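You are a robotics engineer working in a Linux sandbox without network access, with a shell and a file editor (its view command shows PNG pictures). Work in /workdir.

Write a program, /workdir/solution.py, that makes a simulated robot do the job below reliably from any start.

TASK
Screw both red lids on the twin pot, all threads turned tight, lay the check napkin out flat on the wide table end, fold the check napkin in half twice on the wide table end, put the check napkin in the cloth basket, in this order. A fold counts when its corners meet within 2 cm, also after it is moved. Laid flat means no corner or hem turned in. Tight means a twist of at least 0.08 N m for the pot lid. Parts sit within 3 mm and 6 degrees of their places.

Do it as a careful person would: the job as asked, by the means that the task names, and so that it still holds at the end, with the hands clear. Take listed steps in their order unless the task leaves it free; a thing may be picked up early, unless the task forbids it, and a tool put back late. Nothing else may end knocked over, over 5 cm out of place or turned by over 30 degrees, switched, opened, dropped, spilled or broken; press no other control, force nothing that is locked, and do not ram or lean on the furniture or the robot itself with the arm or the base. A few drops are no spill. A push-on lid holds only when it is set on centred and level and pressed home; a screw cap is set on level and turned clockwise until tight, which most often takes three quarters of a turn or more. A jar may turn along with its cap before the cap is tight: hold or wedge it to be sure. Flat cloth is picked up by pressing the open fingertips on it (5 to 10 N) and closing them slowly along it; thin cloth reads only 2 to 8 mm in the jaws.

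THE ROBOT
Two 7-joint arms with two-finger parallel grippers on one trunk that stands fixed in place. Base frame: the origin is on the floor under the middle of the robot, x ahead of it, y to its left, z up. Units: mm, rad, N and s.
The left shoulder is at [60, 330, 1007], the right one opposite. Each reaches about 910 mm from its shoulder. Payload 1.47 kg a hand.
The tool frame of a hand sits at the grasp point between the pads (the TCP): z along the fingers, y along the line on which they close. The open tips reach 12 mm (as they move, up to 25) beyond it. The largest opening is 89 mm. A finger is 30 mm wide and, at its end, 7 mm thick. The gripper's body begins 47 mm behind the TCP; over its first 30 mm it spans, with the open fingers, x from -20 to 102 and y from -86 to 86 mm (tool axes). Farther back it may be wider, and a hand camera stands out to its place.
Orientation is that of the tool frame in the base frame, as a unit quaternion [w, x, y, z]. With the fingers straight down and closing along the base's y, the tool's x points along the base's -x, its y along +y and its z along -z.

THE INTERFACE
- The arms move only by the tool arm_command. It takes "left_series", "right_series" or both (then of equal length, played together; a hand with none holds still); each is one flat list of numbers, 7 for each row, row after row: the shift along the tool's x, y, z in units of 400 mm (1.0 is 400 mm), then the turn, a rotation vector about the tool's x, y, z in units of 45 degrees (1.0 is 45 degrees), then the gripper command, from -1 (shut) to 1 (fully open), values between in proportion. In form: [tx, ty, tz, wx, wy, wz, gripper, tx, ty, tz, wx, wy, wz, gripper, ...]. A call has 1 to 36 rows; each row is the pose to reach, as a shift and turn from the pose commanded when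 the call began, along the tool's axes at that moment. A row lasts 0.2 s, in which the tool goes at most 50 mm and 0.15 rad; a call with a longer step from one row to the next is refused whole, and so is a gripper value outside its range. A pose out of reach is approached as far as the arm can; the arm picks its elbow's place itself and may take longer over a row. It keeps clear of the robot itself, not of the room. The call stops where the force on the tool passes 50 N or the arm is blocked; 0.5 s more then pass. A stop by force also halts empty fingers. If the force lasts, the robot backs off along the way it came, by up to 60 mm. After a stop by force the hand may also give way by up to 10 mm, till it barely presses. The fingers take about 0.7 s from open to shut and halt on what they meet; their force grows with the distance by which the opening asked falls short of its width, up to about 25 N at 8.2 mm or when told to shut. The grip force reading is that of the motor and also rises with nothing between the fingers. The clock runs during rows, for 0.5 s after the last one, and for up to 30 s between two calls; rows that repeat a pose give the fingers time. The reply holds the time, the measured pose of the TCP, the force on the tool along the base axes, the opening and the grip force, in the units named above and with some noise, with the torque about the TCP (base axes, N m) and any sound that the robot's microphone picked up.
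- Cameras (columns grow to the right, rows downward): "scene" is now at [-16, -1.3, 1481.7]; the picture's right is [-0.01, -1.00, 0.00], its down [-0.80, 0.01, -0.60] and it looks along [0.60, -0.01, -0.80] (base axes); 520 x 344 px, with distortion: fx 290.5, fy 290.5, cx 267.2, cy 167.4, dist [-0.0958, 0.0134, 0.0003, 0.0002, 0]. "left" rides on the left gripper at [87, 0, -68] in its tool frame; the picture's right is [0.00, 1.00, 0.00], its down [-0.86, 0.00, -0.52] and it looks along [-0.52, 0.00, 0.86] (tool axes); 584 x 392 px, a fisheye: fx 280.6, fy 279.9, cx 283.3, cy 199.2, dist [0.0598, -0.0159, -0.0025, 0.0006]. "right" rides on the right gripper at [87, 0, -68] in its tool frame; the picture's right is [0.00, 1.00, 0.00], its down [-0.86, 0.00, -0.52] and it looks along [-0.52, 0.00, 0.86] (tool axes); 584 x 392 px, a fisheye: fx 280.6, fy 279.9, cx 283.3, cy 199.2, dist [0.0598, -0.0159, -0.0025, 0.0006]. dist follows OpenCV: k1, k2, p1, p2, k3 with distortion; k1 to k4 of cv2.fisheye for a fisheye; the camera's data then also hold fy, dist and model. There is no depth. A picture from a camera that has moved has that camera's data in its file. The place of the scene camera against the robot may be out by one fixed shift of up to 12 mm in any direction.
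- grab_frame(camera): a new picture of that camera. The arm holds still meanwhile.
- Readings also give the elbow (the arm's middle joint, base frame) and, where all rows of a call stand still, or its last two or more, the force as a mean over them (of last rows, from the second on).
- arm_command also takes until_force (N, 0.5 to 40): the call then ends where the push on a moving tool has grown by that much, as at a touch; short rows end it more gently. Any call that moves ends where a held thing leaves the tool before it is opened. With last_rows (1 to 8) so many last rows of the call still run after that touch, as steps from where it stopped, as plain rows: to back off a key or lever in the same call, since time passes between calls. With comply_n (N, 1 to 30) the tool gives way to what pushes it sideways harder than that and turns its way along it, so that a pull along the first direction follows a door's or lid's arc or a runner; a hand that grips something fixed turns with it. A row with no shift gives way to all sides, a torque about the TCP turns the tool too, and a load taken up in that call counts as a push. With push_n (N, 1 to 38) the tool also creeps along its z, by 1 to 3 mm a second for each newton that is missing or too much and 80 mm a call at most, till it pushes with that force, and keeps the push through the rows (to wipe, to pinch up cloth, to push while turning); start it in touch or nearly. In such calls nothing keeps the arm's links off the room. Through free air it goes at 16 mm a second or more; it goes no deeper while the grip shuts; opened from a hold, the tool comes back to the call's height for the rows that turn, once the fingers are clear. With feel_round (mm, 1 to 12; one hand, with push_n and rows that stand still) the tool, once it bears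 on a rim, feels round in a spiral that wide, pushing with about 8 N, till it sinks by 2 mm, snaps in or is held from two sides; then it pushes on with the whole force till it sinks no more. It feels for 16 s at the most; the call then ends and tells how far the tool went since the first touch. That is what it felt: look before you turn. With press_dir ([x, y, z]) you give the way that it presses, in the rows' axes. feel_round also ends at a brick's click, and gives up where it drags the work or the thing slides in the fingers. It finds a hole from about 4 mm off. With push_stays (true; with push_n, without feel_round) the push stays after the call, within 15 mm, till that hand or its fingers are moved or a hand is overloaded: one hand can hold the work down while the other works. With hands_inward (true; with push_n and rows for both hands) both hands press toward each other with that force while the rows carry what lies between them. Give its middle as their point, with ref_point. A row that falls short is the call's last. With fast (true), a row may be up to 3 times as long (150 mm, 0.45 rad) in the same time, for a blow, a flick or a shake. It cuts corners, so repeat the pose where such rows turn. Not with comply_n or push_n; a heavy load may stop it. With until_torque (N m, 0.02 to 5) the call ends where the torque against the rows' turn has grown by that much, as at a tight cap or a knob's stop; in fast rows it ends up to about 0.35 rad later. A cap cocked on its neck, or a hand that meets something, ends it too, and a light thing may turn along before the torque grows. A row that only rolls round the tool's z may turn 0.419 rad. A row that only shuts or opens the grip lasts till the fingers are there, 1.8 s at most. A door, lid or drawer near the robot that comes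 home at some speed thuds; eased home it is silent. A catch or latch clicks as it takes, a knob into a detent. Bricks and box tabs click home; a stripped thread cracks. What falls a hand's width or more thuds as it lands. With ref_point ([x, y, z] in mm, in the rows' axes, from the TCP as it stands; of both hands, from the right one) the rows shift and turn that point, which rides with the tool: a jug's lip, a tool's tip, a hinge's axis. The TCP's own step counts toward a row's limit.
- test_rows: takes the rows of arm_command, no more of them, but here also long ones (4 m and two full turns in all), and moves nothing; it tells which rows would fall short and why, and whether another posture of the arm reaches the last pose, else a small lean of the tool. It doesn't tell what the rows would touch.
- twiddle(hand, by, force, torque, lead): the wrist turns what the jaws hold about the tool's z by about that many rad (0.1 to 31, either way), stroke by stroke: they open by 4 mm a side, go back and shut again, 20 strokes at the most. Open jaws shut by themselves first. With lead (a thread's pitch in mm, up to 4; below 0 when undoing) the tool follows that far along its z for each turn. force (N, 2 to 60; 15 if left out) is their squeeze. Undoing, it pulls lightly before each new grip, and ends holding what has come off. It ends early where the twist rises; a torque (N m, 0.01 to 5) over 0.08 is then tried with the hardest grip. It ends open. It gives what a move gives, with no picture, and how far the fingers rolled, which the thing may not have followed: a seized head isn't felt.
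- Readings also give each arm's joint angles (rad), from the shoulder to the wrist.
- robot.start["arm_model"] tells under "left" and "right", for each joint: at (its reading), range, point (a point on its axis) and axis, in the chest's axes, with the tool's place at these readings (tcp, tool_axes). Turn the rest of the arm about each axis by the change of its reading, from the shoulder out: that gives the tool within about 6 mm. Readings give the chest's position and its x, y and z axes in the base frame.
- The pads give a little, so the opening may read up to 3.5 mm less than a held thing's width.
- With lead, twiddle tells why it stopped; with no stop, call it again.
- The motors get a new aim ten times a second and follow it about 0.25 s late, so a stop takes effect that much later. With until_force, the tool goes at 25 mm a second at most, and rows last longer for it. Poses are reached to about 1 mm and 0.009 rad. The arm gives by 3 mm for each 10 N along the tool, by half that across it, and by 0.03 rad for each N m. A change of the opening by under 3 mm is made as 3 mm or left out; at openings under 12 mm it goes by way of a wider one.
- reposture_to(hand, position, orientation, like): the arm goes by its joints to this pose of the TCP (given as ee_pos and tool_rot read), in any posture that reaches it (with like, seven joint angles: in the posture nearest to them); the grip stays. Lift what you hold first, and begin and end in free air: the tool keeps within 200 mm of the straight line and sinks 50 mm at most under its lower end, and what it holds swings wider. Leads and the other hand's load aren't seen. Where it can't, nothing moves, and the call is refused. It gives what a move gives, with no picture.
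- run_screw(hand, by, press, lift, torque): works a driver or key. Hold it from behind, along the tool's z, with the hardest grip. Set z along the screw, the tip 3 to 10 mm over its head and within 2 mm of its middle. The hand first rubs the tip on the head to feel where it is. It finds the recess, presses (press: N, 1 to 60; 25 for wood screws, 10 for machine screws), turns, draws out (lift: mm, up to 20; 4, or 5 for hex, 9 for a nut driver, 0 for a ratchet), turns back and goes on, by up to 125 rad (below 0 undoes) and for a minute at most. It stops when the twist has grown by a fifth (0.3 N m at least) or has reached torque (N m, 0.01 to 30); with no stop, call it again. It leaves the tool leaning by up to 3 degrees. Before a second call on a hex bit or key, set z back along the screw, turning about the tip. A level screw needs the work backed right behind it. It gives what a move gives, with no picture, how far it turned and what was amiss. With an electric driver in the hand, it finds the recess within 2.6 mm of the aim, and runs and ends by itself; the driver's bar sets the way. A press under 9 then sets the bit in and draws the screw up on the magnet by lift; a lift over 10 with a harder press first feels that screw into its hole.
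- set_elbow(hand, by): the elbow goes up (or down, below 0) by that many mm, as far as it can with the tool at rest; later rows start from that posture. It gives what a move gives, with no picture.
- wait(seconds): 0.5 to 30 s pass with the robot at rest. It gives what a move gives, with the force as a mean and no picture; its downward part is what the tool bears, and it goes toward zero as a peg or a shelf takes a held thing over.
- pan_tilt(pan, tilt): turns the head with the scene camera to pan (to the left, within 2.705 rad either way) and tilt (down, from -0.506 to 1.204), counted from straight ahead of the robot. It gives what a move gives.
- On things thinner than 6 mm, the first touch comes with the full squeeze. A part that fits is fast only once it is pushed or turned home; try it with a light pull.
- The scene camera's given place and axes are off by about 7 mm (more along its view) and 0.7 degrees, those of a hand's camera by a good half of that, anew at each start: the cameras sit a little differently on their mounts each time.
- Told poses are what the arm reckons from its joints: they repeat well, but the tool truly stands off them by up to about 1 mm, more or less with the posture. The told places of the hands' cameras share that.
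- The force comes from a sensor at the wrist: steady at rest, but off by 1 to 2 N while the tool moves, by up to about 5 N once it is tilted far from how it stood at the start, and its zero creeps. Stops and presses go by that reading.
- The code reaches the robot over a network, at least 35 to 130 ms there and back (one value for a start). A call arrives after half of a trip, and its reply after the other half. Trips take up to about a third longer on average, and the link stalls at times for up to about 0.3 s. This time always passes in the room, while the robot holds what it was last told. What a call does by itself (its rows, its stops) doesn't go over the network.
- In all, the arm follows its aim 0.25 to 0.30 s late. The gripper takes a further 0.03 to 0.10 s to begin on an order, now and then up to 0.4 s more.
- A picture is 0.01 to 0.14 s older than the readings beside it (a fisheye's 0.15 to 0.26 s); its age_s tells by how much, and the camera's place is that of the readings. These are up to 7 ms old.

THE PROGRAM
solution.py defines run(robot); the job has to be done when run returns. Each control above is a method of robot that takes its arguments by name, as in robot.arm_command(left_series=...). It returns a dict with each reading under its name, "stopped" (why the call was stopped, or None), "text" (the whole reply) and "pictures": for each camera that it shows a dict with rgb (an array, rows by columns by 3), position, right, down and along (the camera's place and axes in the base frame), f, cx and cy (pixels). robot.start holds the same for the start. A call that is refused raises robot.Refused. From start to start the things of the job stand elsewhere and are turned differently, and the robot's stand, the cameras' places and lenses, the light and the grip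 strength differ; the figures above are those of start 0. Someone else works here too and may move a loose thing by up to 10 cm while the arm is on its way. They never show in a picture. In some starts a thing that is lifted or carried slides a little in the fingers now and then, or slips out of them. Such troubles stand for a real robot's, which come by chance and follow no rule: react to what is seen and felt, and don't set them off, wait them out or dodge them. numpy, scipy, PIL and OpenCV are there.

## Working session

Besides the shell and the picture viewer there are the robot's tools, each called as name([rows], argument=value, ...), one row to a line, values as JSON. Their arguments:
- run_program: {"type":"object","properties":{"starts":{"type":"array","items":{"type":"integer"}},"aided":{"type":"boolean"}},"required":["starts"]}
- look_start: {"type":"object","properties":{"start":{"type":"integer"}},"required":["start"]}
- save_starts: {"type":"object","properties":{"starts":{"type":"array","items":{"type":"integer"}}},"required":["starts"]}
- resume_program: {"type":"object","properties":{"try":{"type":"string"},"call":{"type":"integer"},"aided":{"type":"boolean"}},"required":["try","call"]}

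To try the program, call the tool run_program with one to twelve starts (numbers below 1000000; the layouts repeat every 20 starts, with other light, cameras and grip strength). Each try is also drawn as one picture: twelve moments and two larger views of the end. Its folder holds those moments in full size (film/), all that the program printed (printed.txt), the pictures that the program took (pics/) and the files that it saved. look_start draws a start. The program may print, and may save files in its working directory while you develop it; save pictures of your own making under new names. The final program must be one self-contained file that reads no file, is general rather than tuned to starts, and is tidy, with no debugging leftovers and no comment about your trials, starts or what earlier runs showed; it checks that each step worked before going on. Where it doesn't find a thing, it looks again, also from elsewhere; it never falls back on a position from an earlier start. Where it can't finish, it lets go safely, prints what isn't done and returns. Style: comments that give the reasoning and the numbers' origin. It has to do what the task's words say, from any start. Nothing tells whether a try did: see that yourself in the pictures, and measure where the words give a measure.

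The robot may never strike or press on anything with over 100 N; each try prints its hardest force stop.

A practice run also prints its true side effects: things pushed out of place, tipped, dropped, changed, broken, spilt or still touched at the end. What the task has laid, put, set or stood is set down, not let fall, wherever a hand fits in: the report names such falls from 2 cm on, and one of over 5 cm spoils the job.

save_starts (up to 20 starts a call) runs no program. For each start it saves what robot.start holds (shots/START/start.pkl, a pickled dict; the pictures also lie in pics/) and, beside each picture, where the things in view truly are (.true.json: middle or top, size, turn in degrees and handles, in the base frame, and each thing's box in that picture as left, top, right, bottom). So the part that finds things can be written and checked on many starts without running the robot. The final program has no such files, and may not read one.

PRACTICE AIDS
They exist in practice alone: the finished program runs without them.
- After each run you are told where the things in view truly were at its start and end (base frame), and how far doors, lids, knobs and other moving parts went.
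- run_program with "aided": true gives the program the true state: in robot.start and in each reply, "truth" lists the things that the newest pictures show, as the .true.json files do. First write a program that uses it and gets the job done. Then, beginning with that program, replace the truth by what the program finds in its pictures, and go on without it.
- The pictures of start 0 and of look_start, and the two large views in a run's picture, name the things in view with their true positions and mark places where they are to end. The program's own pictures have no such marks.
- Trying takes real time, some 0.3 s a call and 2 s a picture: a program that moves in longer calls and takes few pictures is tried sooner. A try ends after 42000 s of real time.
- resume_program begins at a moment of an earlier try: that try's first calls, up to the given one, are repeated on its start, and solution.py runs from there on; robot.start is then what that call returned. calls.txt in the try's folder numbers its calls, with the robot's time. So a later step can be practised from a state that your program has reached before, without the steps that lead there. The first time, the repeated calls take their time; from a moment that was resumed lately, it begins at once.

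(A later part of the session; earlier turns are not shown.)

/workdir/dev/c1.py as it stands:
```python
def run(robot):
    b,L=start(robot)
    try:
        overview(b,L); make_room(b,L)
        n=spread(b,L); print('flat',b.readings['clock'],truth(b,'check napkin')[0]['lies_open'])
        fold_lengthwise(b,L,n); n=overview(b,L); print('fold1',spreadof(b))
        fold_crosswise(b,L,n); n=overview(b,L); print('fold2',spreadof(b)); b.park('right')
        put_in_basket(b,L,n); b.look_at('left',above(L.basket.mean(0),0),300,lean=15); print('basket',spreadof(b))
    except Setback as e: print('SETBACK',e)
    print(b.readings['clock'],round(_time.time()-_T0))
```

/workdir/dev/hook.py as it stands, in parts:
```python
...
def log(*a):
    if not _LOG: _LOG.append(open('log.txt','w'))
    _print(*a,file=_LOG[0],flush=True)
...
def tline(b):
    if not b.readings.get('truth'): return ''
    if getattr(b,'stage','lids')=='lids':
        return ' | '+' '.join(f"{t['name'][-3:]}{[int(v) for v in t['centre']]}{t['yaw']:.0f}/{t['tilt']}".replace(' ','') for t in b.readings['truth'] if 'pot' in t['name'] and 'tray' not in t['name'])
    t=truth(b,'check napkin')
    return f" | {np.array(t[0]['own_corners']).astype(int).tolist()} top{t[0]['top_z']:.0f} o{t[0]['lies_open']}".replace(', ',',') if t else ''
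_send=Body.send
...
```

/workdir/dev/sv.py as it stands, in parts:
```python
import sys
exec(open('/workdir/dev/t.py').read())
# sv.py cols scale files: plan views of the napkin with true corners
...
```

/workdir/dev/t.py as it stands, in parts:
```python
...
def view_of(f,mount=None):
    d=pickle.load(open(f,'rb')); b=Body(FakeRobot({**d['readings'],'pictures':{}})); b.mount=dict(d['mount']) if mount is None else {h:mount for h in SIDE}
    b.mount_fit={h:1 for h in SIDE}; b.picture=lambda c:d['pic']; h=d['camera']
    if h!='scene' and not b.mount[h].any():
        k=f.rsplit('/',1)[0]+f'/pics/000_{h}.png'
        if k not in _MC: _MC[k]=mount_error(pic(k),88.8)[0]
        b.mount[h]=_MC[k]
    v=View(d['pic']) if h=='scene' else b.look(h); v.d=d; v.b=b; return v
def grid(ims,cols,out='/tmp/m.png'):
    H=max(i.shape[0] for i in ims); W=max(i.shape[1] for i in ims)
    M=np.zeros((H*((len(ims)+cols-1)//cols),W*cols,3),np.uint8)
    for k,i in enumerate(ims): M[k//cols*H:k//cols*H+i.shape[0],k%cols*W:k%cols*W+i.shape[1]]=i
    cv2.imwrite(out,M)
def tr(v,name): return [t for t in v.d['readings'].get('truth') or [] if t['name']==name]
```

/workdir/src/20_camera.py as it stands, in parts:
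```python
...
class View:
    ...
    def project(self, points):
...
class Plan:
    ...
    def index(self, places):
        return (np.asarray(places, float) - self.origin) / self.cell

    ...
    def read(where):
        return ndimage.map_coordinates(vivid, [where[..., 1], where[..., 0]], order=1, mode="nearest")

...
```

```bash
cd /workdir; cat > dev/lg2.sh <<'E'
#!/bin/bash
# lg2.sh RUN [from [to]]: very compact log
sed -n "${2:-1},${3:-\$}p" /workdir/runs/$1/log.txt | grep -v " pic \|reposture" | sed 's/ tz[-0-9.]*//g; s/ F\[[^]]*\]//g; s/ j3=[-0-9.]*//g; s/ l\[0,0\]//g; s/ e[0-5]\.[0-9]//g; s/ t=[0-9.]*//; s/{[^}]*}//; s/ top[0-9]*//; s/  */ /g' | awk '{ i=index($0,"|"); if(i){ t=substr($0,i); if(t==last) $0=substr($0,1,i-1); last=t }; print }' | cut -c1-200
E
chmod +x dev/lg2.sh; dev/lg2.sh 034_start45
```

```text
#1 L[350,440,240] y180 op88.8 R[349,-440,240] y180 op88.8 | [[518,124,724],[560,-10,731],[533,-41,738],[625,144,721]] o0.3
#4 R[472,61,299] y180 l[20,0] op88.8 L[350,439,240] y180 op88.8 
gap 464 [379. 74.]
SEEN [[489, 100], [557, -52], [705, -7], [650, 211]] sides [167, 154, 225, 195] gaps [7, 1, 22, 39] area 0.313
>> make_room
#7 R[489,74,303] y180 l[20,0] op88.8 L[350,440,240] y180 op88.8 
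gap 458 [380. 71.]
SEEN [[489, 101], [557, -52], [703, -7], [651, 210]] sides [167, 153, 224, 196] gaps [7, 1, 20, 40] area 0.313
>> take_diagonal
#9 R[497,-42,121] y180 l[12,0] op88.8 
#11 R[566,-30,5] y255 op32.0 | [[518,124,724],[560,-7,725],[535,-43,721],[625,144,721]] o0.3
#12 R[567,-28,2] y255 l[1,0] op7.2 | [[518,124,724],[564,-1,721],[550,-45,720],[625,144,721]] o0.29
#13 R[481,223,487] y255 l[20,26] e6.4 op1.9 | [[518,201,781],[443,263,1014],[472,213,1190],[488,202,863]] o0.08
#14 R[481,-158,269] y255 op1.9 | [[515,61,721],[457,-53,792],[469,-174,981],[429,23,721]] o0.17
#15 L[441,111,119] y180 l[12,0] op88.8 | [[515,61,721],[457,-54,792],[469,-174,981],[429,23,721]] o0.17
#17 L[487,45,5] y270 op32.0 | [[515,61,721],[459,-49,795],[469,-174,981],[427,19,727]] o0.17
#18 L[489,43,2] y270 op1.9 | [[512,61,720],[462,-44,798],[469,-174,981],[438,26,730]] o0.16
#19 L[479,238,267] y270 op1.9 R[480,-96,270] y255 op1.9 | [[520,286,823],[504,113,889],[468,-111,983],[466,247,924]] o0.18
#20 L[480,253,268] y270 e64.3 op1.9 R[481,-111,271] y255 e63.9 op1.9 ASKED | [[493,289,813],[559,-44,792],[467,-127,987],[467,241,931]] o0.14
#21 R[481,-111,271] y255 op32.0 | [[501,274,811],[562,134,721],[378,111,726],[459,264,929]] o0.21
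#22 R[350,-440,241] y180 op88.8 | [[499,282,813],[562,134,721],[378,111,726],[455,268,932]] o0.21
#23 L[479,-78,494] y270 l[13,-13] op1.9 | [[499,-67,1040],[507,-83,818],[442,-86,853],[470,-60,1160]] o0.1
#24 L[481,301,270] y270 op1.9 | [[512,323,815],[498,111,727],[464,130,729],[468,319,931]] o0.2
#25 R[443,30,121] y180 l[12,0] op88.8 | [[508,325,815],[498,111,727],[464,130,729],[465,315,930]] o0.19
#27 R[511,132,6] y240 op31.7 | [[510,325,816],[499,109,721],[464,127,727],[467,316,930]] o0.19
#28 R[513,133,2] y240 op1.9 | [[511,325,816],[497,111,721],[477,121,725],[467,316,930]] o0.18
#29 L[480,231,270] y270 op1.9 R[480,-88,267] y240 op1.9 | [[513,264,818],[459,-106,768],[453,-105,965],[475,245,928]] o0.2
#30 L[480,258,270] y270 e59.4 op1.9 R[480,-116,268] y240 e59.7 op1.9 ASKED | [[494,292,815],[465,-105,771],[452,-132,967],[469,256,929]] o0.12
#31 L[480,258,271] y270 op32.0 | [[504,72,721],[441,-93,774],[447,-129,973],[495,16,723]] o0.16
#32 L[351,439,238] y180 op88.8 | [[504,72,721],[443,-109,772],[449,-129,972],[495,16,723]] o0.16
#33 R[479,220,494] y240 l[21,27] op1.9 | [[474,237,794],[450,231,1007],[454,216,1186],[467,236,876]] o0.1
#34 R[480,-157,269] y240 op1.9 | [[474,94,727],[424,-166,776],[452,-173,969],[475,28,720]] o0.2
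#35 L[441,111,119] y180 l[12,0] op88.8 | [[474,94,727],[430,-159,775],[453,-174,969],[475,28,720]] o0.2
#37 L[527,75,5] y240 op31.7 | [[474,94,727],[430,-159,775],[453,-173,969],[475,28,720]] o0.2
#38 L[529,73,2] y240 op7.2 | [[487,93,730],[430,-158,775],[453,-173,969],[474,30,720]] o0.19
#39 L[480,248,267] y240 op6.1 R[480,-108,270] y240 op1.9 | [[455,282,958],[446,-55,782],[451,-123,970],[461,238,906]] o0.21
#40 L[479,272,268] y240 e45.1 op6.1 R[479,-131,270] y240 e44.4 op1.9 ASKED | [[455,299,949],[467,-55,790],[449,-145,972],[463,230,910]] o0.17
#41 R[479,-131,270] y240 op32.0 | [[475,345,971],[459,163,722],[381,74,723],[472,336,917]] o0.22
#42 R[351,-438,239] y180 op88.8 | [[478,345,971],[459,163,722],[381,74,723],[473,336,917]] o0.22
PRINT spreading: found no two opposite corners
>> put_down
#43 R[350,-439,240] y180 op45.6 
#44 R[349,-439,300] y180 op45.6 
#45 R[351,-440,240] y180 op88.3 
#46 L[552,71,21] y240 op1.6 | [[528,133,743],[466,157,725],[373,80,724],[535,79,722]] o0.27
#47 L[551,71,21] y240 op45.6 | [[530,129,741],[466,157,725],[373,80,724],[537,76,728]] o0.28
#48 L[551,71,80] y240 op45.6 | [[535,138,741],[466,157,725],[373,80,724],[533,77,729]] o0.28
#49 R[491,70,304] y180 l[20,0] op88.3 L[349,439,240] y180 op88.8 
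gap 460 [379. 71.]
SEEN [[348, 82], [549, 29], [625, 77], [545, 253]] sides [207, 90, 193, 261] gaps [1, 17, 5, 19] area 0.299
>> take_diagonal
#52 R[334,54,122] y180 l[12,0] op88.3 
#54 R[405,85,5] y240 op32.3 
#55 R[407,86,1] y240 op1.9 | [[534,138,740],[465,157,721],[387,74,720],[533,77,728]] o0.27
#56 R[481,223,488] y240 l[20,27] op1.9 | [[510,224,799],[476,192,1011],[463,216,1192],[525,211,888]] o0.08
#57 R[478,-160,271] y240 op1.9 | [[501,68,723],[468,-202,787],[457,-172,988],[579,-15,721]] o0.21
#58 L[442,111,122] y180 l[12,0] op88.8 | [[501,68,723],[476,-192,783],[457,-172,988],[579,-15,721]] o0.2
#60 L[519,46,5] y195 op32.0 | [[501,68,722],[477,-192,783],[457,-172,988],[579,-15,721]] o0.2
#61 L[520,45,2] y195 op2.9 | [[506,55,720],[479,-191,782],[457,-172,988],[579,0,721]] o0.19
#62 L[477,243,267] y195 op2.9 R[479,-99,270] y240 op1.9 | [[464,250,976],[457,-40,776],[458,-111,986],[521,229,905]] o0.25
#63 L[478,284,268] y195 e33.7 op3.2 R[478,-142,270] y240 e33.0 op1.9 ASKED | [[465,290,976],[469,-34,801],[459,-156,981],[500,180,869]] o0.18
>> lay_diagonal
#64 L[579,299,81] y195 op2.9 R[580,-114,80] y240 op1.9 | [[567,304,787],[434,-1,729],[561,-127,791],[529,206,729]] o0.33
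#65 L[604,266,16] y195 op2.9 R[604,-124,15] y240 op1.9 | [[593,270,722],[433,-1,729],[585,-137,725],[532,202,729]] o0.41
#66 L[604,266,15] y195 op46.1 R[604,-124,15] y240 op45.6 | [[580,284,721],[433,-1,729],[574,-150,730],[532,202,729]] o0.43
#67 L[605,266,76] y195 op46.1 R[603,-124,75] y240 op45.6 | [[580,284,721],[433,-1,729],[585,-155,733],[532,202,729]] o0.43
#68 R[489,71,303] y180 l[20,0] op88.8 L[350,439,240] y180 op88.3 
gap 470 [380. 76.]
SEEN [[459, -27], [460, -22], [632, -162], [626, 404]] sides [5, 222, 567, 463] gaps [4, 1, 15, 105] area 0.442
>> take_hem
#70 L[597,263,6] y230 op31.7 R[464,-3,5] y230 op32.0 | [[579,294,721],[433,-2,729],[585,-155,733],[532,202,729]] o0.43
#71 L[598,263,3] y230 op7.2 R[465,-2,1] y230 op1.9 | [[589,285,727],[443,-9,722],[579,-153,733],[532,204,729]] o0.41
#72 L[378,219,285] y260 op2.9 R[380,-69,285] y260 op1.9 | [[365,235,988],[370,-87,993],[375,-96,770],[412,266,889]] o0.13
#73 L[379,241,286] y260 e45.5 op2.9 R[381,-89,287] y260 e44.6 op1.9 ASKED | [[370,257,981],[370,-107,994],[359,-90,771],[397,276,896]] o0.13
>> lay_ahead
#74 L[664,238,9] y260 op2.9 R[664,-87,8] y260 op1.9 | [[644,249,728],[647,-103,724],[430,-86,723],[577,278,731]] o0.61
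#75 L[663,239,8] y260 op46.4 R[663,-87,8] y260 op45.6 | [[631,260,723],[632,-98,725],[430,-85,723],[576,280,729]] o0.62
#76 L[678,239,68] y260 op46.4 R[678,-87,67] y260 op45.6 | [[633,257,724],[632,-98,725],[430,-85,723],[577,281,729]] o0.62
#77 R[489,76,304] y180 l[20,0] op88.8 L[349,439,241] y180 op88.8 
gap 468 [381. 76.]
SEEN [[516, 187], [406, -87], [671, -105], [679, 346]] sides [296, 266, 451, 227] gaps [2, 26, 7, 71] area 0.645
>> take_hem
#79 L[595,261,6] y259 op31.7 R[461,-71,5] y259 op32.0 | [[634,257,723],[632,-98,725],[430,-85,723],[586,283,724]] o0.63
#80 L[596,260,2] y259 l[1,0] op1.9 R[462,-69,1] y259 op1.9 | [[630,252,723],[620,-97,726],[447,-87,720],[598,277,720]] o0.57
#81 L[380,250,286] y280 op1.9 R[381,-96,286] y280 l[-1,0] op1.9 | [[363,276,771],[384,-123,776],[378,-118,993],[376,267,1003]] o0.19
#82 L[381,263,286] y280 e23.1 op1.9 R[381,-109,287] y280 e25.3 op1.9 ASKED | [[362,276,773],[388,-123,775],[380,-128,995],[377,279,1002]] o0.08
>> lay_ahead
#83 L[666,259,10] y280 op1.9 R[665,-107,9] y280 op1.9 | [[432,283,725],[438,-130,725],[657,-127,722],[660,274,727]] o0.86
#84 L[665,258,10] y280 op46.1 R[664,-107,7] y280 op46.4 | [[432,282,725],[438,-130,725],[658,-123,730],[659,277,727]] o0.88
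#85 L[680,258,69] y280 op46.1 R[679,-107,67] y280 op46.4 
#86 R[490,76,303] y180 l[20,0] op88.8 L[350,440,241] y180 op88.8 
gap 466 [380. 75.]
SEEN [[428, 286], [435, -130], [678, -123], [673, 285]] sides [416, 244, 408, 245] gaps [10, 5, 3, 3] area 0.904
>> take_hem
#88 L[461,264,5] y270 op31.7 R[464,-112,5] y270 op32.0 | [[432,283,725],[438,-130,725],[658,-123,730],[659,277,727]] o0.88
#89 L[461,264,1] y270 op1.9 R[465,-111,1] y271 op1.9 | [[448,283,720],[453,-129,722],[646,-125,731],[649,279,728]] o0.83
#90 L[671,258,283] y270 op1.9 R[670,-107,284] y270 l[4,0] op1.9 | [[668,278,990],[663,-125,992],[709,-127,774],[710,273,790]] o0.18
#91 L[671,266,285] y270 e19.5 op1.9 R[670,-115,286] y270 l[3,0] e20.2 op1.9 ASKED | [[666,286,992],[663,-131,993],[667,-128,771],[675,273,788]] o0.08
>> lay_back
#92 L[405,263,25] y270 op1.9 R[403,-114,25] y270 op1.9 | [[402,283,731],[396,-131,732],[634,-127,721],[621,275,728]] o0.85
#93 L[405,264,25] y270 op45.6 R[403,-114,25] y270 op46.4 | [[391,282,721],[390,-128,721],[634,-127,721],[621,275,728]] o0.87
#94 L[404,263,85] y270 op45.6 R[403,-114,85] y270 op46.4 
#95 R[490,75,302] y180 l[20,0] op88.8 L[351,440,240] y180 op88.8 
gap 466 [399. 76.]
SEEN [[389, 287], [384, -131], [633, -131], [632, 282]] sides [418, 249, 413, 243] gaps [5, 13, 3, 9] area 0.91
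>> draw_out
#97 L[606,212,4] y180 op32.3 R[610,-60,5] y180 op31.7 
#98 L[652,211,1] y180 op32.3 R[654,-60,1] y180 op31.7 | [[403,281,722],[403,-129,724],[678,-127,721],[665,276,728]] o0.99
#99 L[651,212,49] y180 op32.3 R[654,-61,47] y180 op31.7 | [[403,281,722],[403,-129,724],[677,-127,721],[665,276,728]] o0.99
#100 R[509,75,304] y180 l[20,0] op88.3 L[350,439,241] y180 op88.8 
gap 468 [380. 76.]
SEEN [[405, 286], [402, -130], [676, -130], [677, 280]] sides [416, 273, 410, 272] gaps [10, 13, 3, 9] area 1.005
>> take_diagonal
#102 R[350,-440,241] y180 op88.3 
#103 L[632,275,121] y180 l[12,0] op88.8 
#105 L[648,257,5] y240 op32.0 | [[403,281,722],[403,-129,724],[677,-127,721],[665,276,727]] o0.99
#106 L[650,257,1] y240 op0.0 | [[417,292,722],[406,-119,724],[680,-122,721],[669,276,723]] o0.95
PRINT spreading: the napkin is not in the fingers
>> put_down
#107 L[650,257,1] y240 op45.6 R[350,-440,240] y180 op46.7 | [[417,292,722],[406,-119,724],[680,-122,721],[665,281,728]] o0.96
#108 L[648,257,56] y240 e6.1 op45.6 R[350,-439,301] y180 op46.4 | [[417,292,722],[406,-119,724],[680,-122,721],[666,281,728]] o0.97
#109 L[351,440,241] y180 op88.8 R[350,-441,240] y180 op88.8 
#110 R[490,76,301] y180 l[20,-1] op88.8 L[349,441,241] y180 op88.8 
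gap 466 [381. 75.]
SEEN [[417, 296], [404, -121], [681, -125], [679, 286]] sides [417, 276, 411, 261] gaps [5, 4, 5, 9] area 0.997
PRINT flat 305.0 0.97
>> fold_lengthwise
#112 L[548,269,4] y269 op31.7 R[543,-99,4] y269 op32.0 
#113 L[550,269,1] y269 op1.9 R[544,-98,1] y269 op1.9 | [[429,294,722],[423,-120,724],[665,-123,721],[658,283,728]] o0.89
#114 L[614,269,140] y270 op1.9 R[610,-101,140] y269 op1.9 | [[600,288,737],[611,-123,738],[622,-118,741],[644,276,763]] o0.09
#115 L[424,272,13] y269 l[30,0] op1.9 R[419,-98,12] y269 l[30,-1] op1.9 | [[541,291,721],[540,-122,721],[540,-118,723],[524,286,731]] o0.47
#116 L[423,273,13] y269 l[30,0] op16.0 R[419,-99,12] y269 l[30,-1] op16.0 | [[541,291,721],[540,-122,721],[540,-117,723],[524,286,731]] o0.49
#117 L[398,272,93] y269 l[30,0] op16.0 R[394,-99,92] y269 l[30,-1] op16.0 | [[541,291,721],[540,-122,721],[539,-118,723],[525,286,731]] o0.5
#118 R[393,-99,111] y269 l[30,-1] e276.8 op16.0 L[398,273,102] y269 l[30,0] e222.2 op16.0 the arm fell short ['left hand out of reach, approached as far as the arm can: row 1 (row 1: joint 1 at its en
#119 L[399,273,103] y269 l[30,0] e309.2 op88.8 R[394,-99,110] y269 l[30,-1] e367.4 op88.8 the arm fell short ['left hand out of reach, approached as far as the arm can: row 1 (row 1: joint 1 at its en
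#120 R[393,-99,110] y269 l[30,-1] e337.6 op88.8 L[399,273,104] y269 l[30,0] e220.9 op88.8 the arm fell short ['left hand out of reach, approached as far as the arm can: row 1 (row 1: joint 1 at its en
PRINT SETBACK the napkin is nowhere in view
PRINT 335.7 1802
```

```bash
cd /workdir; dev/lg2.sh 034_start41 | cut -c1-170
```

```text
#1 L[350,440,240] y180 op88.8 R[350,-440,240] y180 op88.8 | [[668,-26,724],[710,-160,731],[683,-190,738],[775,-6,721]] o0.3
#4 R[642,-116,302] y180 l[20,0] op88.8 L[350,440,240] y180 op88.8 
gap 454 [ 529. -111.]
SEEN [[639, -47], [709, -200], [853, -153], [800, 64]] sides [168, 152, 224, 195] gaps [8, 1, 18, 40] area 0.313
>> make_room
#6 R[638,-111,303] y180 l[20,0] op88.8 L[350,440,240] y180 op88.8 
gap 456 [ 530. -111.]
SEEN [[638, -47], [709, -200], [853, -153], [800, 64]] sides [168, 151, 222, 196] gaps [9, 1, 18, 40] area 0.313
>> take_diagonal
#8 R[649,-191,120] y180 l[12,0] op88.8 
#10 R[717,-178,6] y255 op32.0 | [[668,-26,724],[711,-158,725],[686,-192,721],[775,-6,721]] o0.29
#11 R[719,-178,2] y255 op7.6 | [[668,-26,724],[714,-153,722],[701,-197,720],[775,-6,721]] o0.29
#12 R[631,39,487] y255 l[25,16] op2.0 | [[641,28,776],[583,74,1006],[623,26,1191],[622,34,859]] o0.1
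#13 R[629,-341,270] y255 op2.0 | [[651,-96,723],[572,-285,786],[616,-358,982],[625,-227,721]] o0.2
#14 L[593,-72,122] y180 l[12,0] op88.8 | [[651,-96,723],[573,-311,783],[616,-358,982],[625,-229,721]] o0.22
#16 L[632,-125,8] y120 l[4,-7] op31.6 | [[672,-99,722],[573,-313,782],[616,-358,982],[625,-229,721]] o0.22
#17 L[634,-127,3] y120 l[4,-7] e6.0 op2.0 | [[659,-102,723],[568,-302,785],[616,-358,982],[625,-229,721]] o0.22
#18 L[630,60,265] y120 op2.0 R[631,-282,270] y255 op2.0 | [[638,82,951],[563,-107,886],[618,-299,982],[626,8,802]] o0.28
#19 L[630,102,268] y120 e33.1 op2.0 R[630,-326,269] y255 e31.7 op2.0 ASKED | [[640,125,955],[599,-145,872],[616,-342,983],[605,-9,841]] o0.24
>> lay_diagonal
#20 L[730,122,80] y120 l[2,0] op2.0 R[728,-293,80] y255 op2.0 | [[740,143,766],[642,-118,727],[714,-309,793],[615,19,734]] o0.36
#21 L[757,82,17] y120 l[10,0] op2.0 R[755,-304,15] y255 op2.0 | [[778,110,721],[633,-128,728],[742,-321,727],[621,15,734]] o0.44
#22 L[755,82,16] y120 l[10,0] op46.0 R[755,-304,15] y255 op45.6 | [[788,116,721],[633,-129,728],[738,-322,726],[621,15,734]] o0.45
#23 L[755,82,75] y120 l[10,0] op46.0 R[755,-305,76] y255 op45.6 
#24 R[639,-111,304] y180 l[20,0] op88.8 L[351,440,239] y180 op88.4 
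gap 454 [ 529. -110.]
SEEN [[636, 11], [664, -178], [786, -350], [804, 165]] sides [191, 211, 516, 229] gaps [16, 0, 32, 52] area 0.464
>> take_hem
#26 L[643,9,5] y121 op32.4 R[760,-284,6] y210 op31.6 | [[788,116,721],[633,-129,728],[744,-328,738],[616,15,729]] o0.46
#27 L[644,8,1] y121 op2.0 R[761,-284,2] y210 op8.0 | [[787,117,721],[635,-141,729],[744,-322,734],[628,20,729]] o0.45
#28 L[529,45,284] y100 op2.0 R[527,-263,284] y189 op6.4 | [[543,83,775],[472,-101,927],[474,-275,1000],[514,60,999]] o0.2
#29 L[529,76,286] y100 e23.8 op2.0 R[529,-297,285] y189 e23.2 op6.8 ASKED | [[537,75,778],[502,-111,972],[476,-293,1002],[514,92,1002]] o0.16
>> lay_ahead
#30 L[811,73,8] y100 l[24,0] op2.0 R[811,-295,8] y189 l[12,0] op6.8 | [[600,74,721],[775,-110,725],[761,-297,743],[797,90,731]] o0.51
#31 L[812,73,11] y100 l[24,0] op46.0 R[811,-295,8] y189 l[12,0] op45.6 | [[601,73,721],[778,-109,727],[754,-282,743],[781,88,727]] o0.5
#32 L[827,73,68] y100 l[28,-1] op45.6 R[826,-295,68] y189 l[16,0] op45.6 | [[601,73,721],[779,-109,727],[754,-284,744],[781,84,733]] o0.5
#33 R[638,-110,303] y180 l[20,0] op88.8 L[351,441,240] y180 op88.8 
gap 454 [ 528. -111.]
SEEN [[557, 72], [617, -25], [835, -315], [823, 88]] sides [114, 363, 404, 266] gaps [45, 9, 23, 11] area 0.511
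>> take_hem
#35 L[723,61,6] y278 l[1,-8] op32.4 R[785,-262,7] y165 l[8,-2] op32.4 | [[601,73,721],[779,-109,727],[761,-268,723],[782,84,733]] o0.5
#36 L[723,59,3] y278 l[1,-8] op2.0 R[788,-262,3] y165 l[8,-2] op2.0 | [[622,85,721],[761,-124,726],[768,-255,721],[762,78,731]] o0.45
#37 L[528,47,284] y270 op2.0 R[527,-270,284] y157 op2.0 | [[532,104,907],[519,-143,962],[508,-260,997],[573,57,920]] o0.22
#38 L[528,79,286] y270 e20.5 op2.0 R[528,-300,285] y157 e20.9 op2.0 ASKED | [[527,107,904],[589,-199,941],[508,-289,999],[581,58,964]] o0.19
>> lay_ahead
#39 L[811,74,9] y270 l[24,0] op2.0 R[811,-298,9] y157 l[12,0] op2.0 | [[740,97,721],[797,-199,721],[794,-286,725],[810,60,721]] o0.35
#40 L[811,75,10] y270 l[24,0] op45.6 R[810,-298,8] y157 l[12,0] op46.0 | [[727,96,721],[797,-198,721],[789,-284,739],[801,59,721]] o0.37
#41 L[825,75,68] y270 l[28,-1] op45.6 R[825,-298,68] y157 l[16,0] op46.0 | [[728,95,721],[797,-198,721],[789,-287,741],[801,59,721]] o0.37
#42 R[638,-110,303] y180 l[20,0] op88.4 L[351,440,240] y180 op88.8 
gap 454 [ 529. -112.]
SEEN [[704, 262], [752, -220], [877, -348], [837, 13]] sides [484, 179, 364, 282] gaps [169, 3, 51, 1] area 0.379
>> take_hem
#44 L[757,78,9] y285 l[4,-17] op31.6 R[792,-242,8] y225 l[7,7] op32.0 | [[727,95,721],[798,-198,721],[789,-287,741],[801,59,721]] o0.37
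#45 L[759,74,5] y285 l[5,-17] e6.0 op2.0 R[795,-240,4] y225 l[7,7] op1.6 | [[743,94,720],[801,-204,721],[778,-282,746],[800,57,721]] o0.34
#46 L[527,42,283] y280 op2.0 R[528,-264,284] y219 op1.6 | [[514,66,997],[527,-230,738],[530,-324,978],[585,-31,808]] o0.17
#47 L[529,96,287] y280 op2.0 R[529,-319,287] y220 op1.6 ASKED | [[516,120,1001],[542,-202,767],[518,-372,969],[544,-57,870]] o0.14
>> lay_ahead
#48 L[813,92,10] y280 l[22,0] op2.0 R[814,-317,10] y220 l[12,0] op1.6 | [[803,116,721],[596,-214,727],[770,-355,756],[714,-58,731]] o0.53
#49 L[813,93,10] y280 l[22,0] op45.6 R[814,-317,10] y220 l[12,-1] op45.6 | [[796,99,721],[596,-214,727],[770,-369,741],[714,-62,732]] o0.62
#50 L[828,93,69] y280 l[26,-1] op45.6 R[829,-317,70] y220 l[16,0] op45.6 | [[813,107,721],[596,-214,727],[770,-369,741],[714,-62,732]] o0.62
#51 R[637,-112,302] y180 l[20,0] op88.8 L[350,441,241] y180 op88.8 
gap 456 [ 530. -110.]
SEEN [[848, 135], [602, -211], [841, -425], [867, -165]] sides [424, 320, 262, 300] gaps [36, 2, 68, 1] area 0.647
>> take_hem
#53 L[821,75,10] y150 l[23,-13] op31.6 R[630,-213,4] y236 op31.6 | [[816,108,721],[596,-214,727],[770,-369,741],[714,-62,732]] o0.62
#54 L[828,74,7] y150 l[23,-13] e7.6 op2.0 R[631,-213,1] y236 op2.0 | [[817,94,720],[609,-223,722],[772,-368,740],[710,-58,732]] o0.6
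#55 L[528,58,283] y184 op2.0 R[529,-279,285] y270 op2.0 | [[502,64,996],[522,-301,994],[534,-319,773],[524,74,771]] o0.17
#56 L[529,69,284] y184 e31.6 op2.0 R[529,-290,285] y270 e30.4 op2.0 ASKED | [[502,74,997],[522,-311,994],[530,-318,771],[529,74,774]] o0.13
>> lay_ahead
#57 L[814,67,9] y184 l[26,0] op2.0 R[813,-286,7] y270 l[12,0] op2.0 | [[793,78,721],[801,-307,723],[582,-307,729],[630,98,735]] o0.8
#58 L[814,67,9] y184 l[26,0] op45.6 R[813,-286,8] y270 l[12,0] op45.6 | [[785,88,723],[783,-303,723],[582,-307,728],[630,98,735]] o0.83
#59 L[829,67,68] y184 l[28,0] op45.6 R[828,-286,66] y270 l[16,0] op45.6 | [[787,88,723],[797,-304,727],[582,-307,728],[630,98,735]] o0.83
#60 R[639,-110,304] y180 l[20,0] op88.8 L[351,441,242] y180 op88.8 
gap 454 [ 529. -111.]
SEEN [[612, 101], [579, -308], [829, -310], [836, 94]] sides [411, 250, 405, 223] gaps [11, 5, 2, 5] area 0.858
>> take_hem
#62 L[648,82,4] y264 op32.0 R[611,-288,6] y274 op32.0 | [[787,88,723],[797,-304,727],[582,-307,727],[628,90,723]] o0.84
#63 L[651,81,1] y264 op2.0 R[612,-288,1] y274 op2.0 | [[778,92,722],[783,-305,727],[599,-306,720],[643,84,722]] o0.76
#64 L[819,69,280] y270 l[33,0] e7.6 op2.0 R[818,-291,285] y280 l[24,0] op2.0 | [[862,101,789],[859,-301,777],[825,-309,991],[811,70,996]] o0.22
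#65 L[819,78,284] y270 l[33,0] e21.1 op2.0 R[818,-299,285] y280 l[24,0] e22.3 op2.0 ASKED | [[838,103,789],[834,-296,775],[821,-318,991],[811,80,1000]] o0.12
>> lay_back
#66 L[554,75,23] y270 op2.0 R[555,-298,24] y280 op2.0 | [[771,107,724],[783,-303,721],[554,-316,730],[545,76,744]] o0.85
#67 L[553,75,23] y270 op46.0 R[555,-298,24] y280 op46.4 | [[771,107,724],[782,-302,721],[552,-315,721],[524,79,728]] o0.86
#68 L[553,75,83] y270 op46.0 R[554,-297,83] y280 op46.4 
#69 R[639,-110,304] y180 l[20,0] op88.8 L[349,440,239] y180 op88.8 
gap 452 [ 530. -111.]
SEEN [[525, -28], [529, -277], [783, -323], [772, 228]] sides [249, 258, 551, 356] gaps [3, 2, 20, 117] area 0.958
>> draw_out
PRINT spreading: no room or reach for a pinch
>> put_down
#71 L[349,440,240] y180 op46.0 R[639,-111,304] y180 l[20,0] op46.4 
#72 L[349,440,300] y180 op46.0 R[639,-110,363] y180 l[20,0] op46.4 
#73 L[350,440,239] y180 op88.8 R[350,-441,241] y180 op88.8 
#74 R[641,-111,301] y180 l[20,0] op88.8 L[350,440,240] y180 op88.8 
gap 454 [ 529. -112.]
SEEN [[525, -28], [528, -285], [783, -318], [772, 227]] sides [256, 257, 545, 355] gaps [2, 2, 16, 115] area 0.956
>> take_diagonal
#76 R[742,-302,120] y180 l[12,0] op88.8 
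#78 R[757,-284,6] y270 op32.4 | [[771,107,724],[782,-303,721],[552,-315,721],[524,79,728]] o0.86
#79 R[758,-284,1] y270 op2.0 | [[770,108,724],[771,-302,721],[550,-323,722],[522,71,728]] o0.87
#80 R[630,38,488] y270 l[25,16] op2.0 | [[681,68,857],[644,23,1197],[695,75,984],[576,25,794]] o0.13
#81 R[630,-341,270] y270 op2.0 | [[665,-211,725],[639,-359,979],[650,-376,758],[572,-99,726]] o0.23
#82 L[590,-74,123] y180 l[12,0] op88.8 | [[665,-211,725],[639,-359,979],[649,-380,760],[572,-99,726]] o0.23
#84 L[542,-108,5] y180 op32.0 | [[667,-212,725],[638,-359,979],[648,-380,760],[574,-100,724]] o0.24
#85 L[544,-109,2] y180 op8.0 | [[672,-208,724],[636,-359,978],[646,-384,761],[573,-103,722]] o0.24
#86 L[571,-45,91] y180 e220.5 op0.0 R[630,-324,270] y270 e29.8 op2.0 stopped in row 4 (left hand): the held thing left the tool; the commanded pose is now the measured on
PRINT spreading: stopped in row 4 (left hand): the held thing left the tool; the commanded pose is now the measured one
>> put_down
#87 L[571,-45,91] y180 op46.0 | [[673,-202,724],[638,-342,979],[647,-362,760],[572,-81,726]] o0.23
#88 L[571,-45,151] y180 op46.0 | [[673,-202,724],[638,-342,979],[647,-363,760],[572,-81,726]] o0.23
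#89 L[352,440,240] y180 op88.8 | [[673,-202,724],[638,-343,979],[647,-364,760],[572,-81,726]] o0.23
#90 R[699,-112,20] y270 op2.0 | [[691,-173,721],[713,-130,735],[781,-111,729],[567,-79,724]] o0.25
#91 R[699,-112,20] y270 op45.6 | [[691,-173,721],[719,-128,738],[781,-114,729],[567,-79,725]] o0.25
#92 R[700,-113,80] y270 op45.6 | [[691,-173,721],[719,-131,735],[781,-115,729],[567,-79,725]] o0.25
PRINT SETBACK the napkin doesn't come to lie flat
PRINT 296.2 1431
```

```bash
cd /workdir; dev/lg2.sh 034_start42 | grep -E "^>>|^PRINT|^gap|SEEN|ASKED|op[0-9]\.[0-9].*\|" | sed 's/ y[0-9]* / /g; s/ l\[[-0-9,]*\]//g' | cut -c1-150 | head -120; grep -m1 "joint 1 at" runs/034_start45/log.txt | cut -c1-700
```

```text
gap 408 [329. 57.]
SEEN [[438, 100], [508, -53], [653, -8], [600, 210]] sides [168, 152, 224, 196] gaps [8, 1, 21, 40] area 0.313
>> make_room
gap 450 [330. 78.]
SEEN [[438, 101], [507, -53], [652, -5], [600, 211]] sides [169, 153, 222, 196] gaps [7, 1, 18, 41] area 0.315
>> take_diagonal
#18 R[517,-28,2] op6.3 | [[468,123,724],[513,-1,721],[499,-44,720],[575,144,721]] o0.28
#19 R[429,227,489] op1.9 | [[383,264,787],[391,288,1008],[423,217,1192],[426,262,863]] o0.08
#20 R[431,-152,269] op1.9 | [[440,62,722],[388,-84,780],[421,-168,980],[378,28,731]] o0.17
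#24 L[427,50,1] op1.5 | [[435,85,721],[385,-79,782],[421,-168,980],[381,33,731]] o0.16
#25 L[430,245,268] op1.5 R[430,-89,270] op1.9 | [[408,282,937],[377,99,954],[420,-105,981],[393,229,978]] o0.23
#26 L[431,269,268] e55.5 op1.5 R[430,-113,271] e55.3 op1.9 ASKED | [[412,305,935],[479,-12,791],[417,-128,983],[396,234,979]] o0.19
#29 L[428,-72,494] op1.5 | [[416,-42,1158],[385,-80,841],[432,-164,836],[395,-92,1199]] o0.06
#30 L[431,307,269] op1.5 | [[414,342,937],[392,144,721],[395,85,721],[398,285,975]] o0.2
#35 R[400,122,1] op2.2 | [[414,342,937],[396,143,720],[401,94,720],[399,285,974]] o0.17
#36 L[430,241,270] op1.5 R[430,-85,269] op1.9 | [[405,270,935],[440,-48,759],[432,-112,980],[397,212,980]] o0.21
#37 L[430,271,270] e53.1 op1.5 R[430,-115,269] e53.7 op1.9 ASKED | [[400,303,937],[444,-45,769],[435,-141,978],[447,238,1003]] o0.16
#40 R[429,228,492] op1.9 | [[356,302,797],[433,184,991],[440,210,1192],[452,231,898]] o0.09
#41 R[431,-152,270] op1.9 | [[371,126,721],[427,-231,775],[440,-177,976],[482,-38,721]] o0.27
#45 L[370,87,1] op3.0 | [[377,119,721],[420,-196,761],[440,-177,976],[485,-33,721]] o0.25
#46 L[430,261,267] op3.0 R[430,-104,270] op1.9 | [[449,278,964],[466,-23,776],[438,-129,976],[470,195,822]] o0.31
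#47 L[430,293,269] e31.0 op3.0 R[430,-137,270] e31.7 op1.9 ASKED | [[449,312,966],[423,-15,801],[439,-161,976],[431,183,849]] o0.17
>> lay_diagonal
#48 L[530,317,80] op3.0 R[530,-102,80] op1.9 | [[550,334,777],[392,9,728],[538,-127,787],[449,213,729]] o0.32
#49 L[556,269,17] op3.0 R[555,-112,15] op1.9 | [[564,292,739],[390,7,726],[563,-136,722],[455,210,729]] o0.38
gap 456 [329. 80.]
SEEN [[430, 53], [415, -12], [569, -127], [572, 343]] sides [67, 191, 470, 323] gaps [9, 1, 2, 47] area 0.404
>> take_diagonal
#58 R[422,21,1] op1.9 | [[573,297,731],[398,20,721],[552,-141,724],[456,211,729]] o0.38
#59 R[430,231,488] op1.9 | [[394,212,837],[413,239,1194],[451,244,999],[466,203,781]] o0.12
#60 R[430,-149,270] op1.9 | [[377,1,726],[410,-146,979],[367,-156,796],[484,39,730]] o0.29
#64 L[520,30,1] op1.9 | [[385,16,725],[409,-146,979],[384,-131,791],[501,39,721]] o0.27
#65 L[427,249,266] op1.9 R[429,-88,270] op1.9 | [[420,250,847],[409,-85,979],[425,-57,777],[425,262,917]] o0.19
#66 L[429,269,267] e57.0 op1.9 R[429,-108,271] e58.0 op1.9 ASKED | [[420,233,859],[408,-105,979],[460,-37,796],[425,286,919]] o0.15
#69 L[430,-70,494] op1.9 | [[472,-64,1084],[404,-108,848],[423,-54,873],[452,-62,1146]] o0.1
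#70 L[430,310,270] op1.9 | [[466,326,858],[415,121,726],[427,183,720],[448,324,921]] o0.17
#75 R[440,146,1] op1.9 | [[459,330,856],[427,126,722],[426,177,721],[444,325,920]] o0.18
#76 L[429,237,270] op1.9 R[428,-78,266] op1.9 | [[411,251,852],[420,-98,974],[396,-38,761],[428,249,919]] o0.25
#77 L[429,282,270] e44.0 op1.9 R[428,-122,269] e44.1 op1.9 ASKED | [[422,245,859],[422,-142,976],[437,-33,802],[428,298,920]] o0.14
#80 R[431,230,491] op1.9 | [[459,253,862],[431,218,1190],[448,169,1004],[378,230,798]] o0.13
#81 R[429,-150,270] op1.9 | [[422,-49,722],[422,-170,977],[390,-203,772],[375,75,734]] o0.23
#85 L[366,38,3] op5.2 | [[425,-51,724],[422,-169,977],[392,-182,766],[377,61,733]] o0.22
#86 L[430,245,267] op3.0 R[430,-86,271] op1.9 | [[512,202,812],[424,-106,977],[423,10,786],[448,252,977]] o0.26
#87 L[430,280,268] e45.9 op3.0 R[430,-121,271] e45.5 op1.9 ASKED | [[474,203,814],[423,-141,978],[453,7,816],[447,287,977]] o0.21
PRINT spreading: found no two opposite corners
>> put_down
#93 L[499,78,21] op3.0 | [[563,39,727],[398,159,723],[606,90,721],[524,88,746]] o0.2
gap 464 [330. 84.]
SEEN [[383, 180], [447, 38], [544, -38], [619, 90]] sides [156, 124, 148, 253] gaps [28, 6, 16, 13] area 0.214
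>> take_diagonal
#103 L[426,133,1] op1.9 | [[563,46,727],[414,159,722],[605,92,721],[524,104,747]] o0.19
#104 L[431,-67,490] op1.9 | [[376,-38,843],[421,-41,1201],[409,-38,1011],[493,-59,789]] o0.12
#105 L[431,314,269] op1.9 | [[418,194,721],[420,341,984],[401,339,786],[509,89,738]] o0.29
#109 R[505,116,2] op8.5 | [[419,193,721],[420,340,984],[397,339,786],[507,86,731]] o0.28
#110 L[431,297,269] e42.6 op1.9 R[482,58,71] e251.0 op0.0 stopped in row 3 (right hand): the held thing left the tool; the commanded pose is now the m
PRINT spreading: stopped in row 3 (right hand): the held thing left the tool; the commanded pose is now the measured one
>> put_down
#114 L[499,84,19] op1.9 | [[418,191,721],[487,110,736],[473,51,721],[507,72,727]] o0.28
gap 458 [329. 81.]
SEEN [[327, 199], [525, -24], [598, 109], [515, 208]] sides [298, 151, 130, 188] gaps [28, 39, 6, 1] area 0.293
>> take_diagonal
#124 L[417,184,3] op6.7 | [[425,188,720],[481,112,732],[473,51,723],[507,73,728]] o0.28
#125 L[429,-69,492] op6.3 | [[465,-53,1204],[461,-153,960],[438,-16,800],[373,-70,958]] o0.11
#126 L[429,60,431] e298.3 op0.0 stopped in row 6 (left hand): the held thing left the tool; the commanded pose is now the measured one | [[432,-35,743
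PRINT spreading: stopped in row 6 (left hand): the held thing left the tool; the commanded pose is now the measured one
>> put_down
gap 466 [330. 84.]
SEEN [[500, 155], [295, -12], [360, -122], [470, -29]] sides [264, 128, 144, 186] gaps [55, 6, 18, 5] area 0.228
>> take_diagonal
#136 R[375,27,3] op5.5 | [[429,-31,747],[446,-64,721],[436,58,722],[380,50,730]] o0.18
#137 R[429,235,489] op2.2 | [[471,233,1198],[341,158,861],[472,266,835],[431,257,1155]] o0.1
#138 R[431,-145,269] op2.2 | [[487,-155,985],[341,-108,729],[509,-31,721],[442,-138,929]] o0.19
PRINT spreading: the napkin is not in view
>> put_down
#146 R[501,84,19] op2.2 | [[546,55,746],[376,-99,739],[493,22,721],[527,83,737]] o0.2
gap 460 [329. 82.]
SEEN [[471, 115], [338, -95], [484, -80], [562, 58]] sides [249, 147, 159, 107] gaps [16, 27, 1, 5] area 0.217
>> take_diagonal
#154 R[388,-65,3] op6.3 | [[550,42,728],[378,-93,743],[493,22,721],[547,82,734]] o0.2
#155 R[387,-65,111] e485.3 op0.0 stopped in row 3 (right hand): the held thing left the tool; the commanded pose is now the measured one | [[550,42,72
PRINT spreading: stopped in row 3 (right hand): the held thing left the tool; the commanded pose is now the measured one
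>> put_down
gap 458 [330. 81.]
SEEN [[451, 106], [343, -103], [488, -79], [571, 80]] sides [235, 146, 180, 123] gaps [20, 27, 1, 10] area 0.22
>> take_diagonal
#168 L[496,77,4] op5.2 | [[560,39,741],[389,-109,731],[492,22,720],[549,75,732]] o0.21
#169 L[432,-70,490] op1.5 | [[467,-61,1161],[403,-130,865],[505,-42,809],[458,-2,1060]] o0.09
#170 L[430,310,270] op1.5 | [[467,313,934],[393,176,721],[453,155,721],[435,385,843]] o0.19
#174 R[487,143,2] op2.2 | [[468,311,934],[385,186,721],[456,154,721],[430,377,839]] o0.17
#175 L[430,242,270] op1.5 R[431,-81,266] op2.2 | [[454,175,954],[422,-53,895],[395,-90,975],[418,215,829]] o0.21
#176 L[430,251,270] e76.6 op1.5 R[431,-90,266] e75.0 op2.2 ASKED | [[474,203,944],[428,-45,895],[395,-100,974],[431,208,831]] o0.22
#179 R[429,232,493] op2.2 | [[404,259,866],[384,232,1112],[399,217,1202],[404,237,897]] o0.1
#180 R[430,-151,272] op2.2 | [[410,30,727],[399,-148,889],[395,-166,980],[385,-51,732]] o0.18
#184 L[430,-1,1] op1.9 | [[427,22,720],[400,-146,888],[395,-165,979],[382,-48,731]] o0.17
#185 L[432,234,268] op1.9 R[430,-73,270] op2.2 | [[433,254,977],[432,-27,893],[394,-89,979],[433,184,780]] o0.24
#186 L[431,275,269] e52.8 op1.9 R[431,-112,270] e52.9 op2.2 ASKED | [[432,294,978],[437,-45,903],[396,-128,976],[428,172,807]] o0.21
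#189 L[430,-68,495] op1.9 | [[431,-49,1203],[381,-161,872],[441,-76,775],[435,-36,998]] o0.09
#190 L[429,311,268] op1.9 | [[430,330,978],[366,139,721],[453,76,721],[434,353,773]] o0.21
#195 R[465,113,2] op1.5 | [[429,330,978],[363,134,726],[433,82,724],[455,343,773]] o0.21
#196 L[431,248,270] op1.9 R[431,-87,267] op1.5 | [[431,268,980],[413,-68,894],[401,-146,862],[437,236,770]] o0.27
#197 L[430,289,270] e38.4 op1.9 R[430,-127,269] e38.1 op1.5 ASKED | [[431,309,980],[395,-77,903],[430,-156,852],[420,223,792]] o0.17
>> lay_diagonal
#198 L[530,300,81] op1.9 R[531,-102,80] op1.5 | [[531,320,791],[480,-64,725],[442,-138,721],[372,258,732]] o0.51
#199 L[555,276,15] op1.9 R[555,-113,15] op1.5 | [[554,298,731],[478,-66,728],[438,-142,721],[380,256,732]] o0.61
gap 460 [329. 81.]
SEEN [[354, 363], [461, -296], [574, -12], [577, 191]] sides [668, 305, 203, 282] gaps [103, 154, 1, 1] area 0.648
>> take_hem
#206 L[407,246,1] op1.5 R[463,-118,1] op1.9 | [[536,304,723],[469,-65,728],[454,-140,720],[392,254,734]] o0.56
#207 L[328,262,286] op1.5 R[329,-99,285] op1.9 | [[296,298,785],[341,-93,778],[324,-119,992],[309,266,1004]] o0.13
#208 L[328,270,287] e20.6 op1.5 R[329,-108,286] e21.6 op1.9 ASKED | [[308,297,784],[334,-93,780],[324,-127,993],[309,274,1005]] o0.09
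>> lay_ahead
#209 L[610,266,7] op1.5 R[613,-105,10] op1.9 | [[392,298,725],[393,-107,726],[602,-124,721],[595,268,738]] o0.83
PRINT SETBACK the napkin doesn't come to lie flat
PRINT 591.4 3642
#118 t=333.6 R[393,-99,111] y269 l[30,-1] e276.8 op16.0 F[-0.5,0.4,0.7] tz-0.03 j3=-0.3 L[398,273,102] y269 l[30,0] e222.2 op16.0 F[-0.9,-0.4,0.6] tz0.05 j3=-3.0   the arm fell short ['left hand out of reach, approached as far as the arm can: row 1 (row 1: joint 1 at its end (1 is at the shoulder); short by 9.0 mm and 0.0 rad)'] | [[541,291,721],[540,-122,721],[539,-118,723],[525,286,731]] top733 o0.5
```

```bash
cd /workdir; ls runs/034_start4?/v*.pkl | sed 's/runs.034_start//; s/.pkl//' | tr '\n' ' '; cat > dev/raw.py <<'E'
import sys
exec(open('/workdir/dev/t.py').read())
# raw.py cols scale pkls: raw pictures with true corners
ims=[]
for f in sys.argv[3:]:
    v=view_of(f); t=tr(v,'check napkin'); sc=float(sys.argv[2]); im=np.ascontiguousarray(v.rgb[...,::-1])
    if t:
        for k,c in enumerate(t[0]['own_corners']):
            p=tuple(np.clip(v.project(c),-999,999).astype(int).tolist()); cv2.circle(im,p,3,(255,0,0),-1); cv2.putText(im,str(k),(p[0]+4,p[1]),0,0.5,(255,255,0))
    im=cv2.resize(im,None,fx=sc,fy=sc,interpolation=cv2.INTER_AREA); cv2.putText(im,f[9:],(3,12),0,0.4,(255,255,0)); ims.append(im)
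grid(ims,int(sys.argv[1]))
E
python3 dev/raw.py 3 0.9 runs/034_start45/v010_right.pkl runs/034_start45/v016_left.pkl runs/034_start45/v059_left.pkl runs/034_start42/v022_left.pkl runs/034_start41/v015_left.pkl runs/034_start42/v043_left.pkl
```

```text
41/v003_scene 41/v005_right 41/v007_right 41/v009_right 41/v015_left 41/v025_right 41/v034_right 41/v043_right 41/v052_right 41/v061_right 41/v070_right 41/v075_right 41/v077_right 41/v083_left 42/v003_scene 42/v005_right 42/v008_left 42/v013_right 42/v016_right 42/v022_left 42/v032_right 42/v043_left 42/v053_right 42/v056_right 42/v062_left 42/v072_right 42/v083_left 42/v097_right 42/v101_left 42/v107_right 42/v118_right 42/v122_left 42/v132_right 42/v134_right 42/v140_left 42/v150_right 42/v152_right 42/v161_right 42/v165_left 42/v172_right 42/v182_left 42/v192_right 42/v203_right 45/v003_scene 45/v005_right 45/v008_right 45/v010_right 45/v016_left 45/v026_right 45/v036_left 45/v050_right 45/v053_right 45/v059_left 45/v069_right 45/v078_right 45/v087_right 45/v096_right 45/v101_right 45/v104_left 45/v111_right 
```

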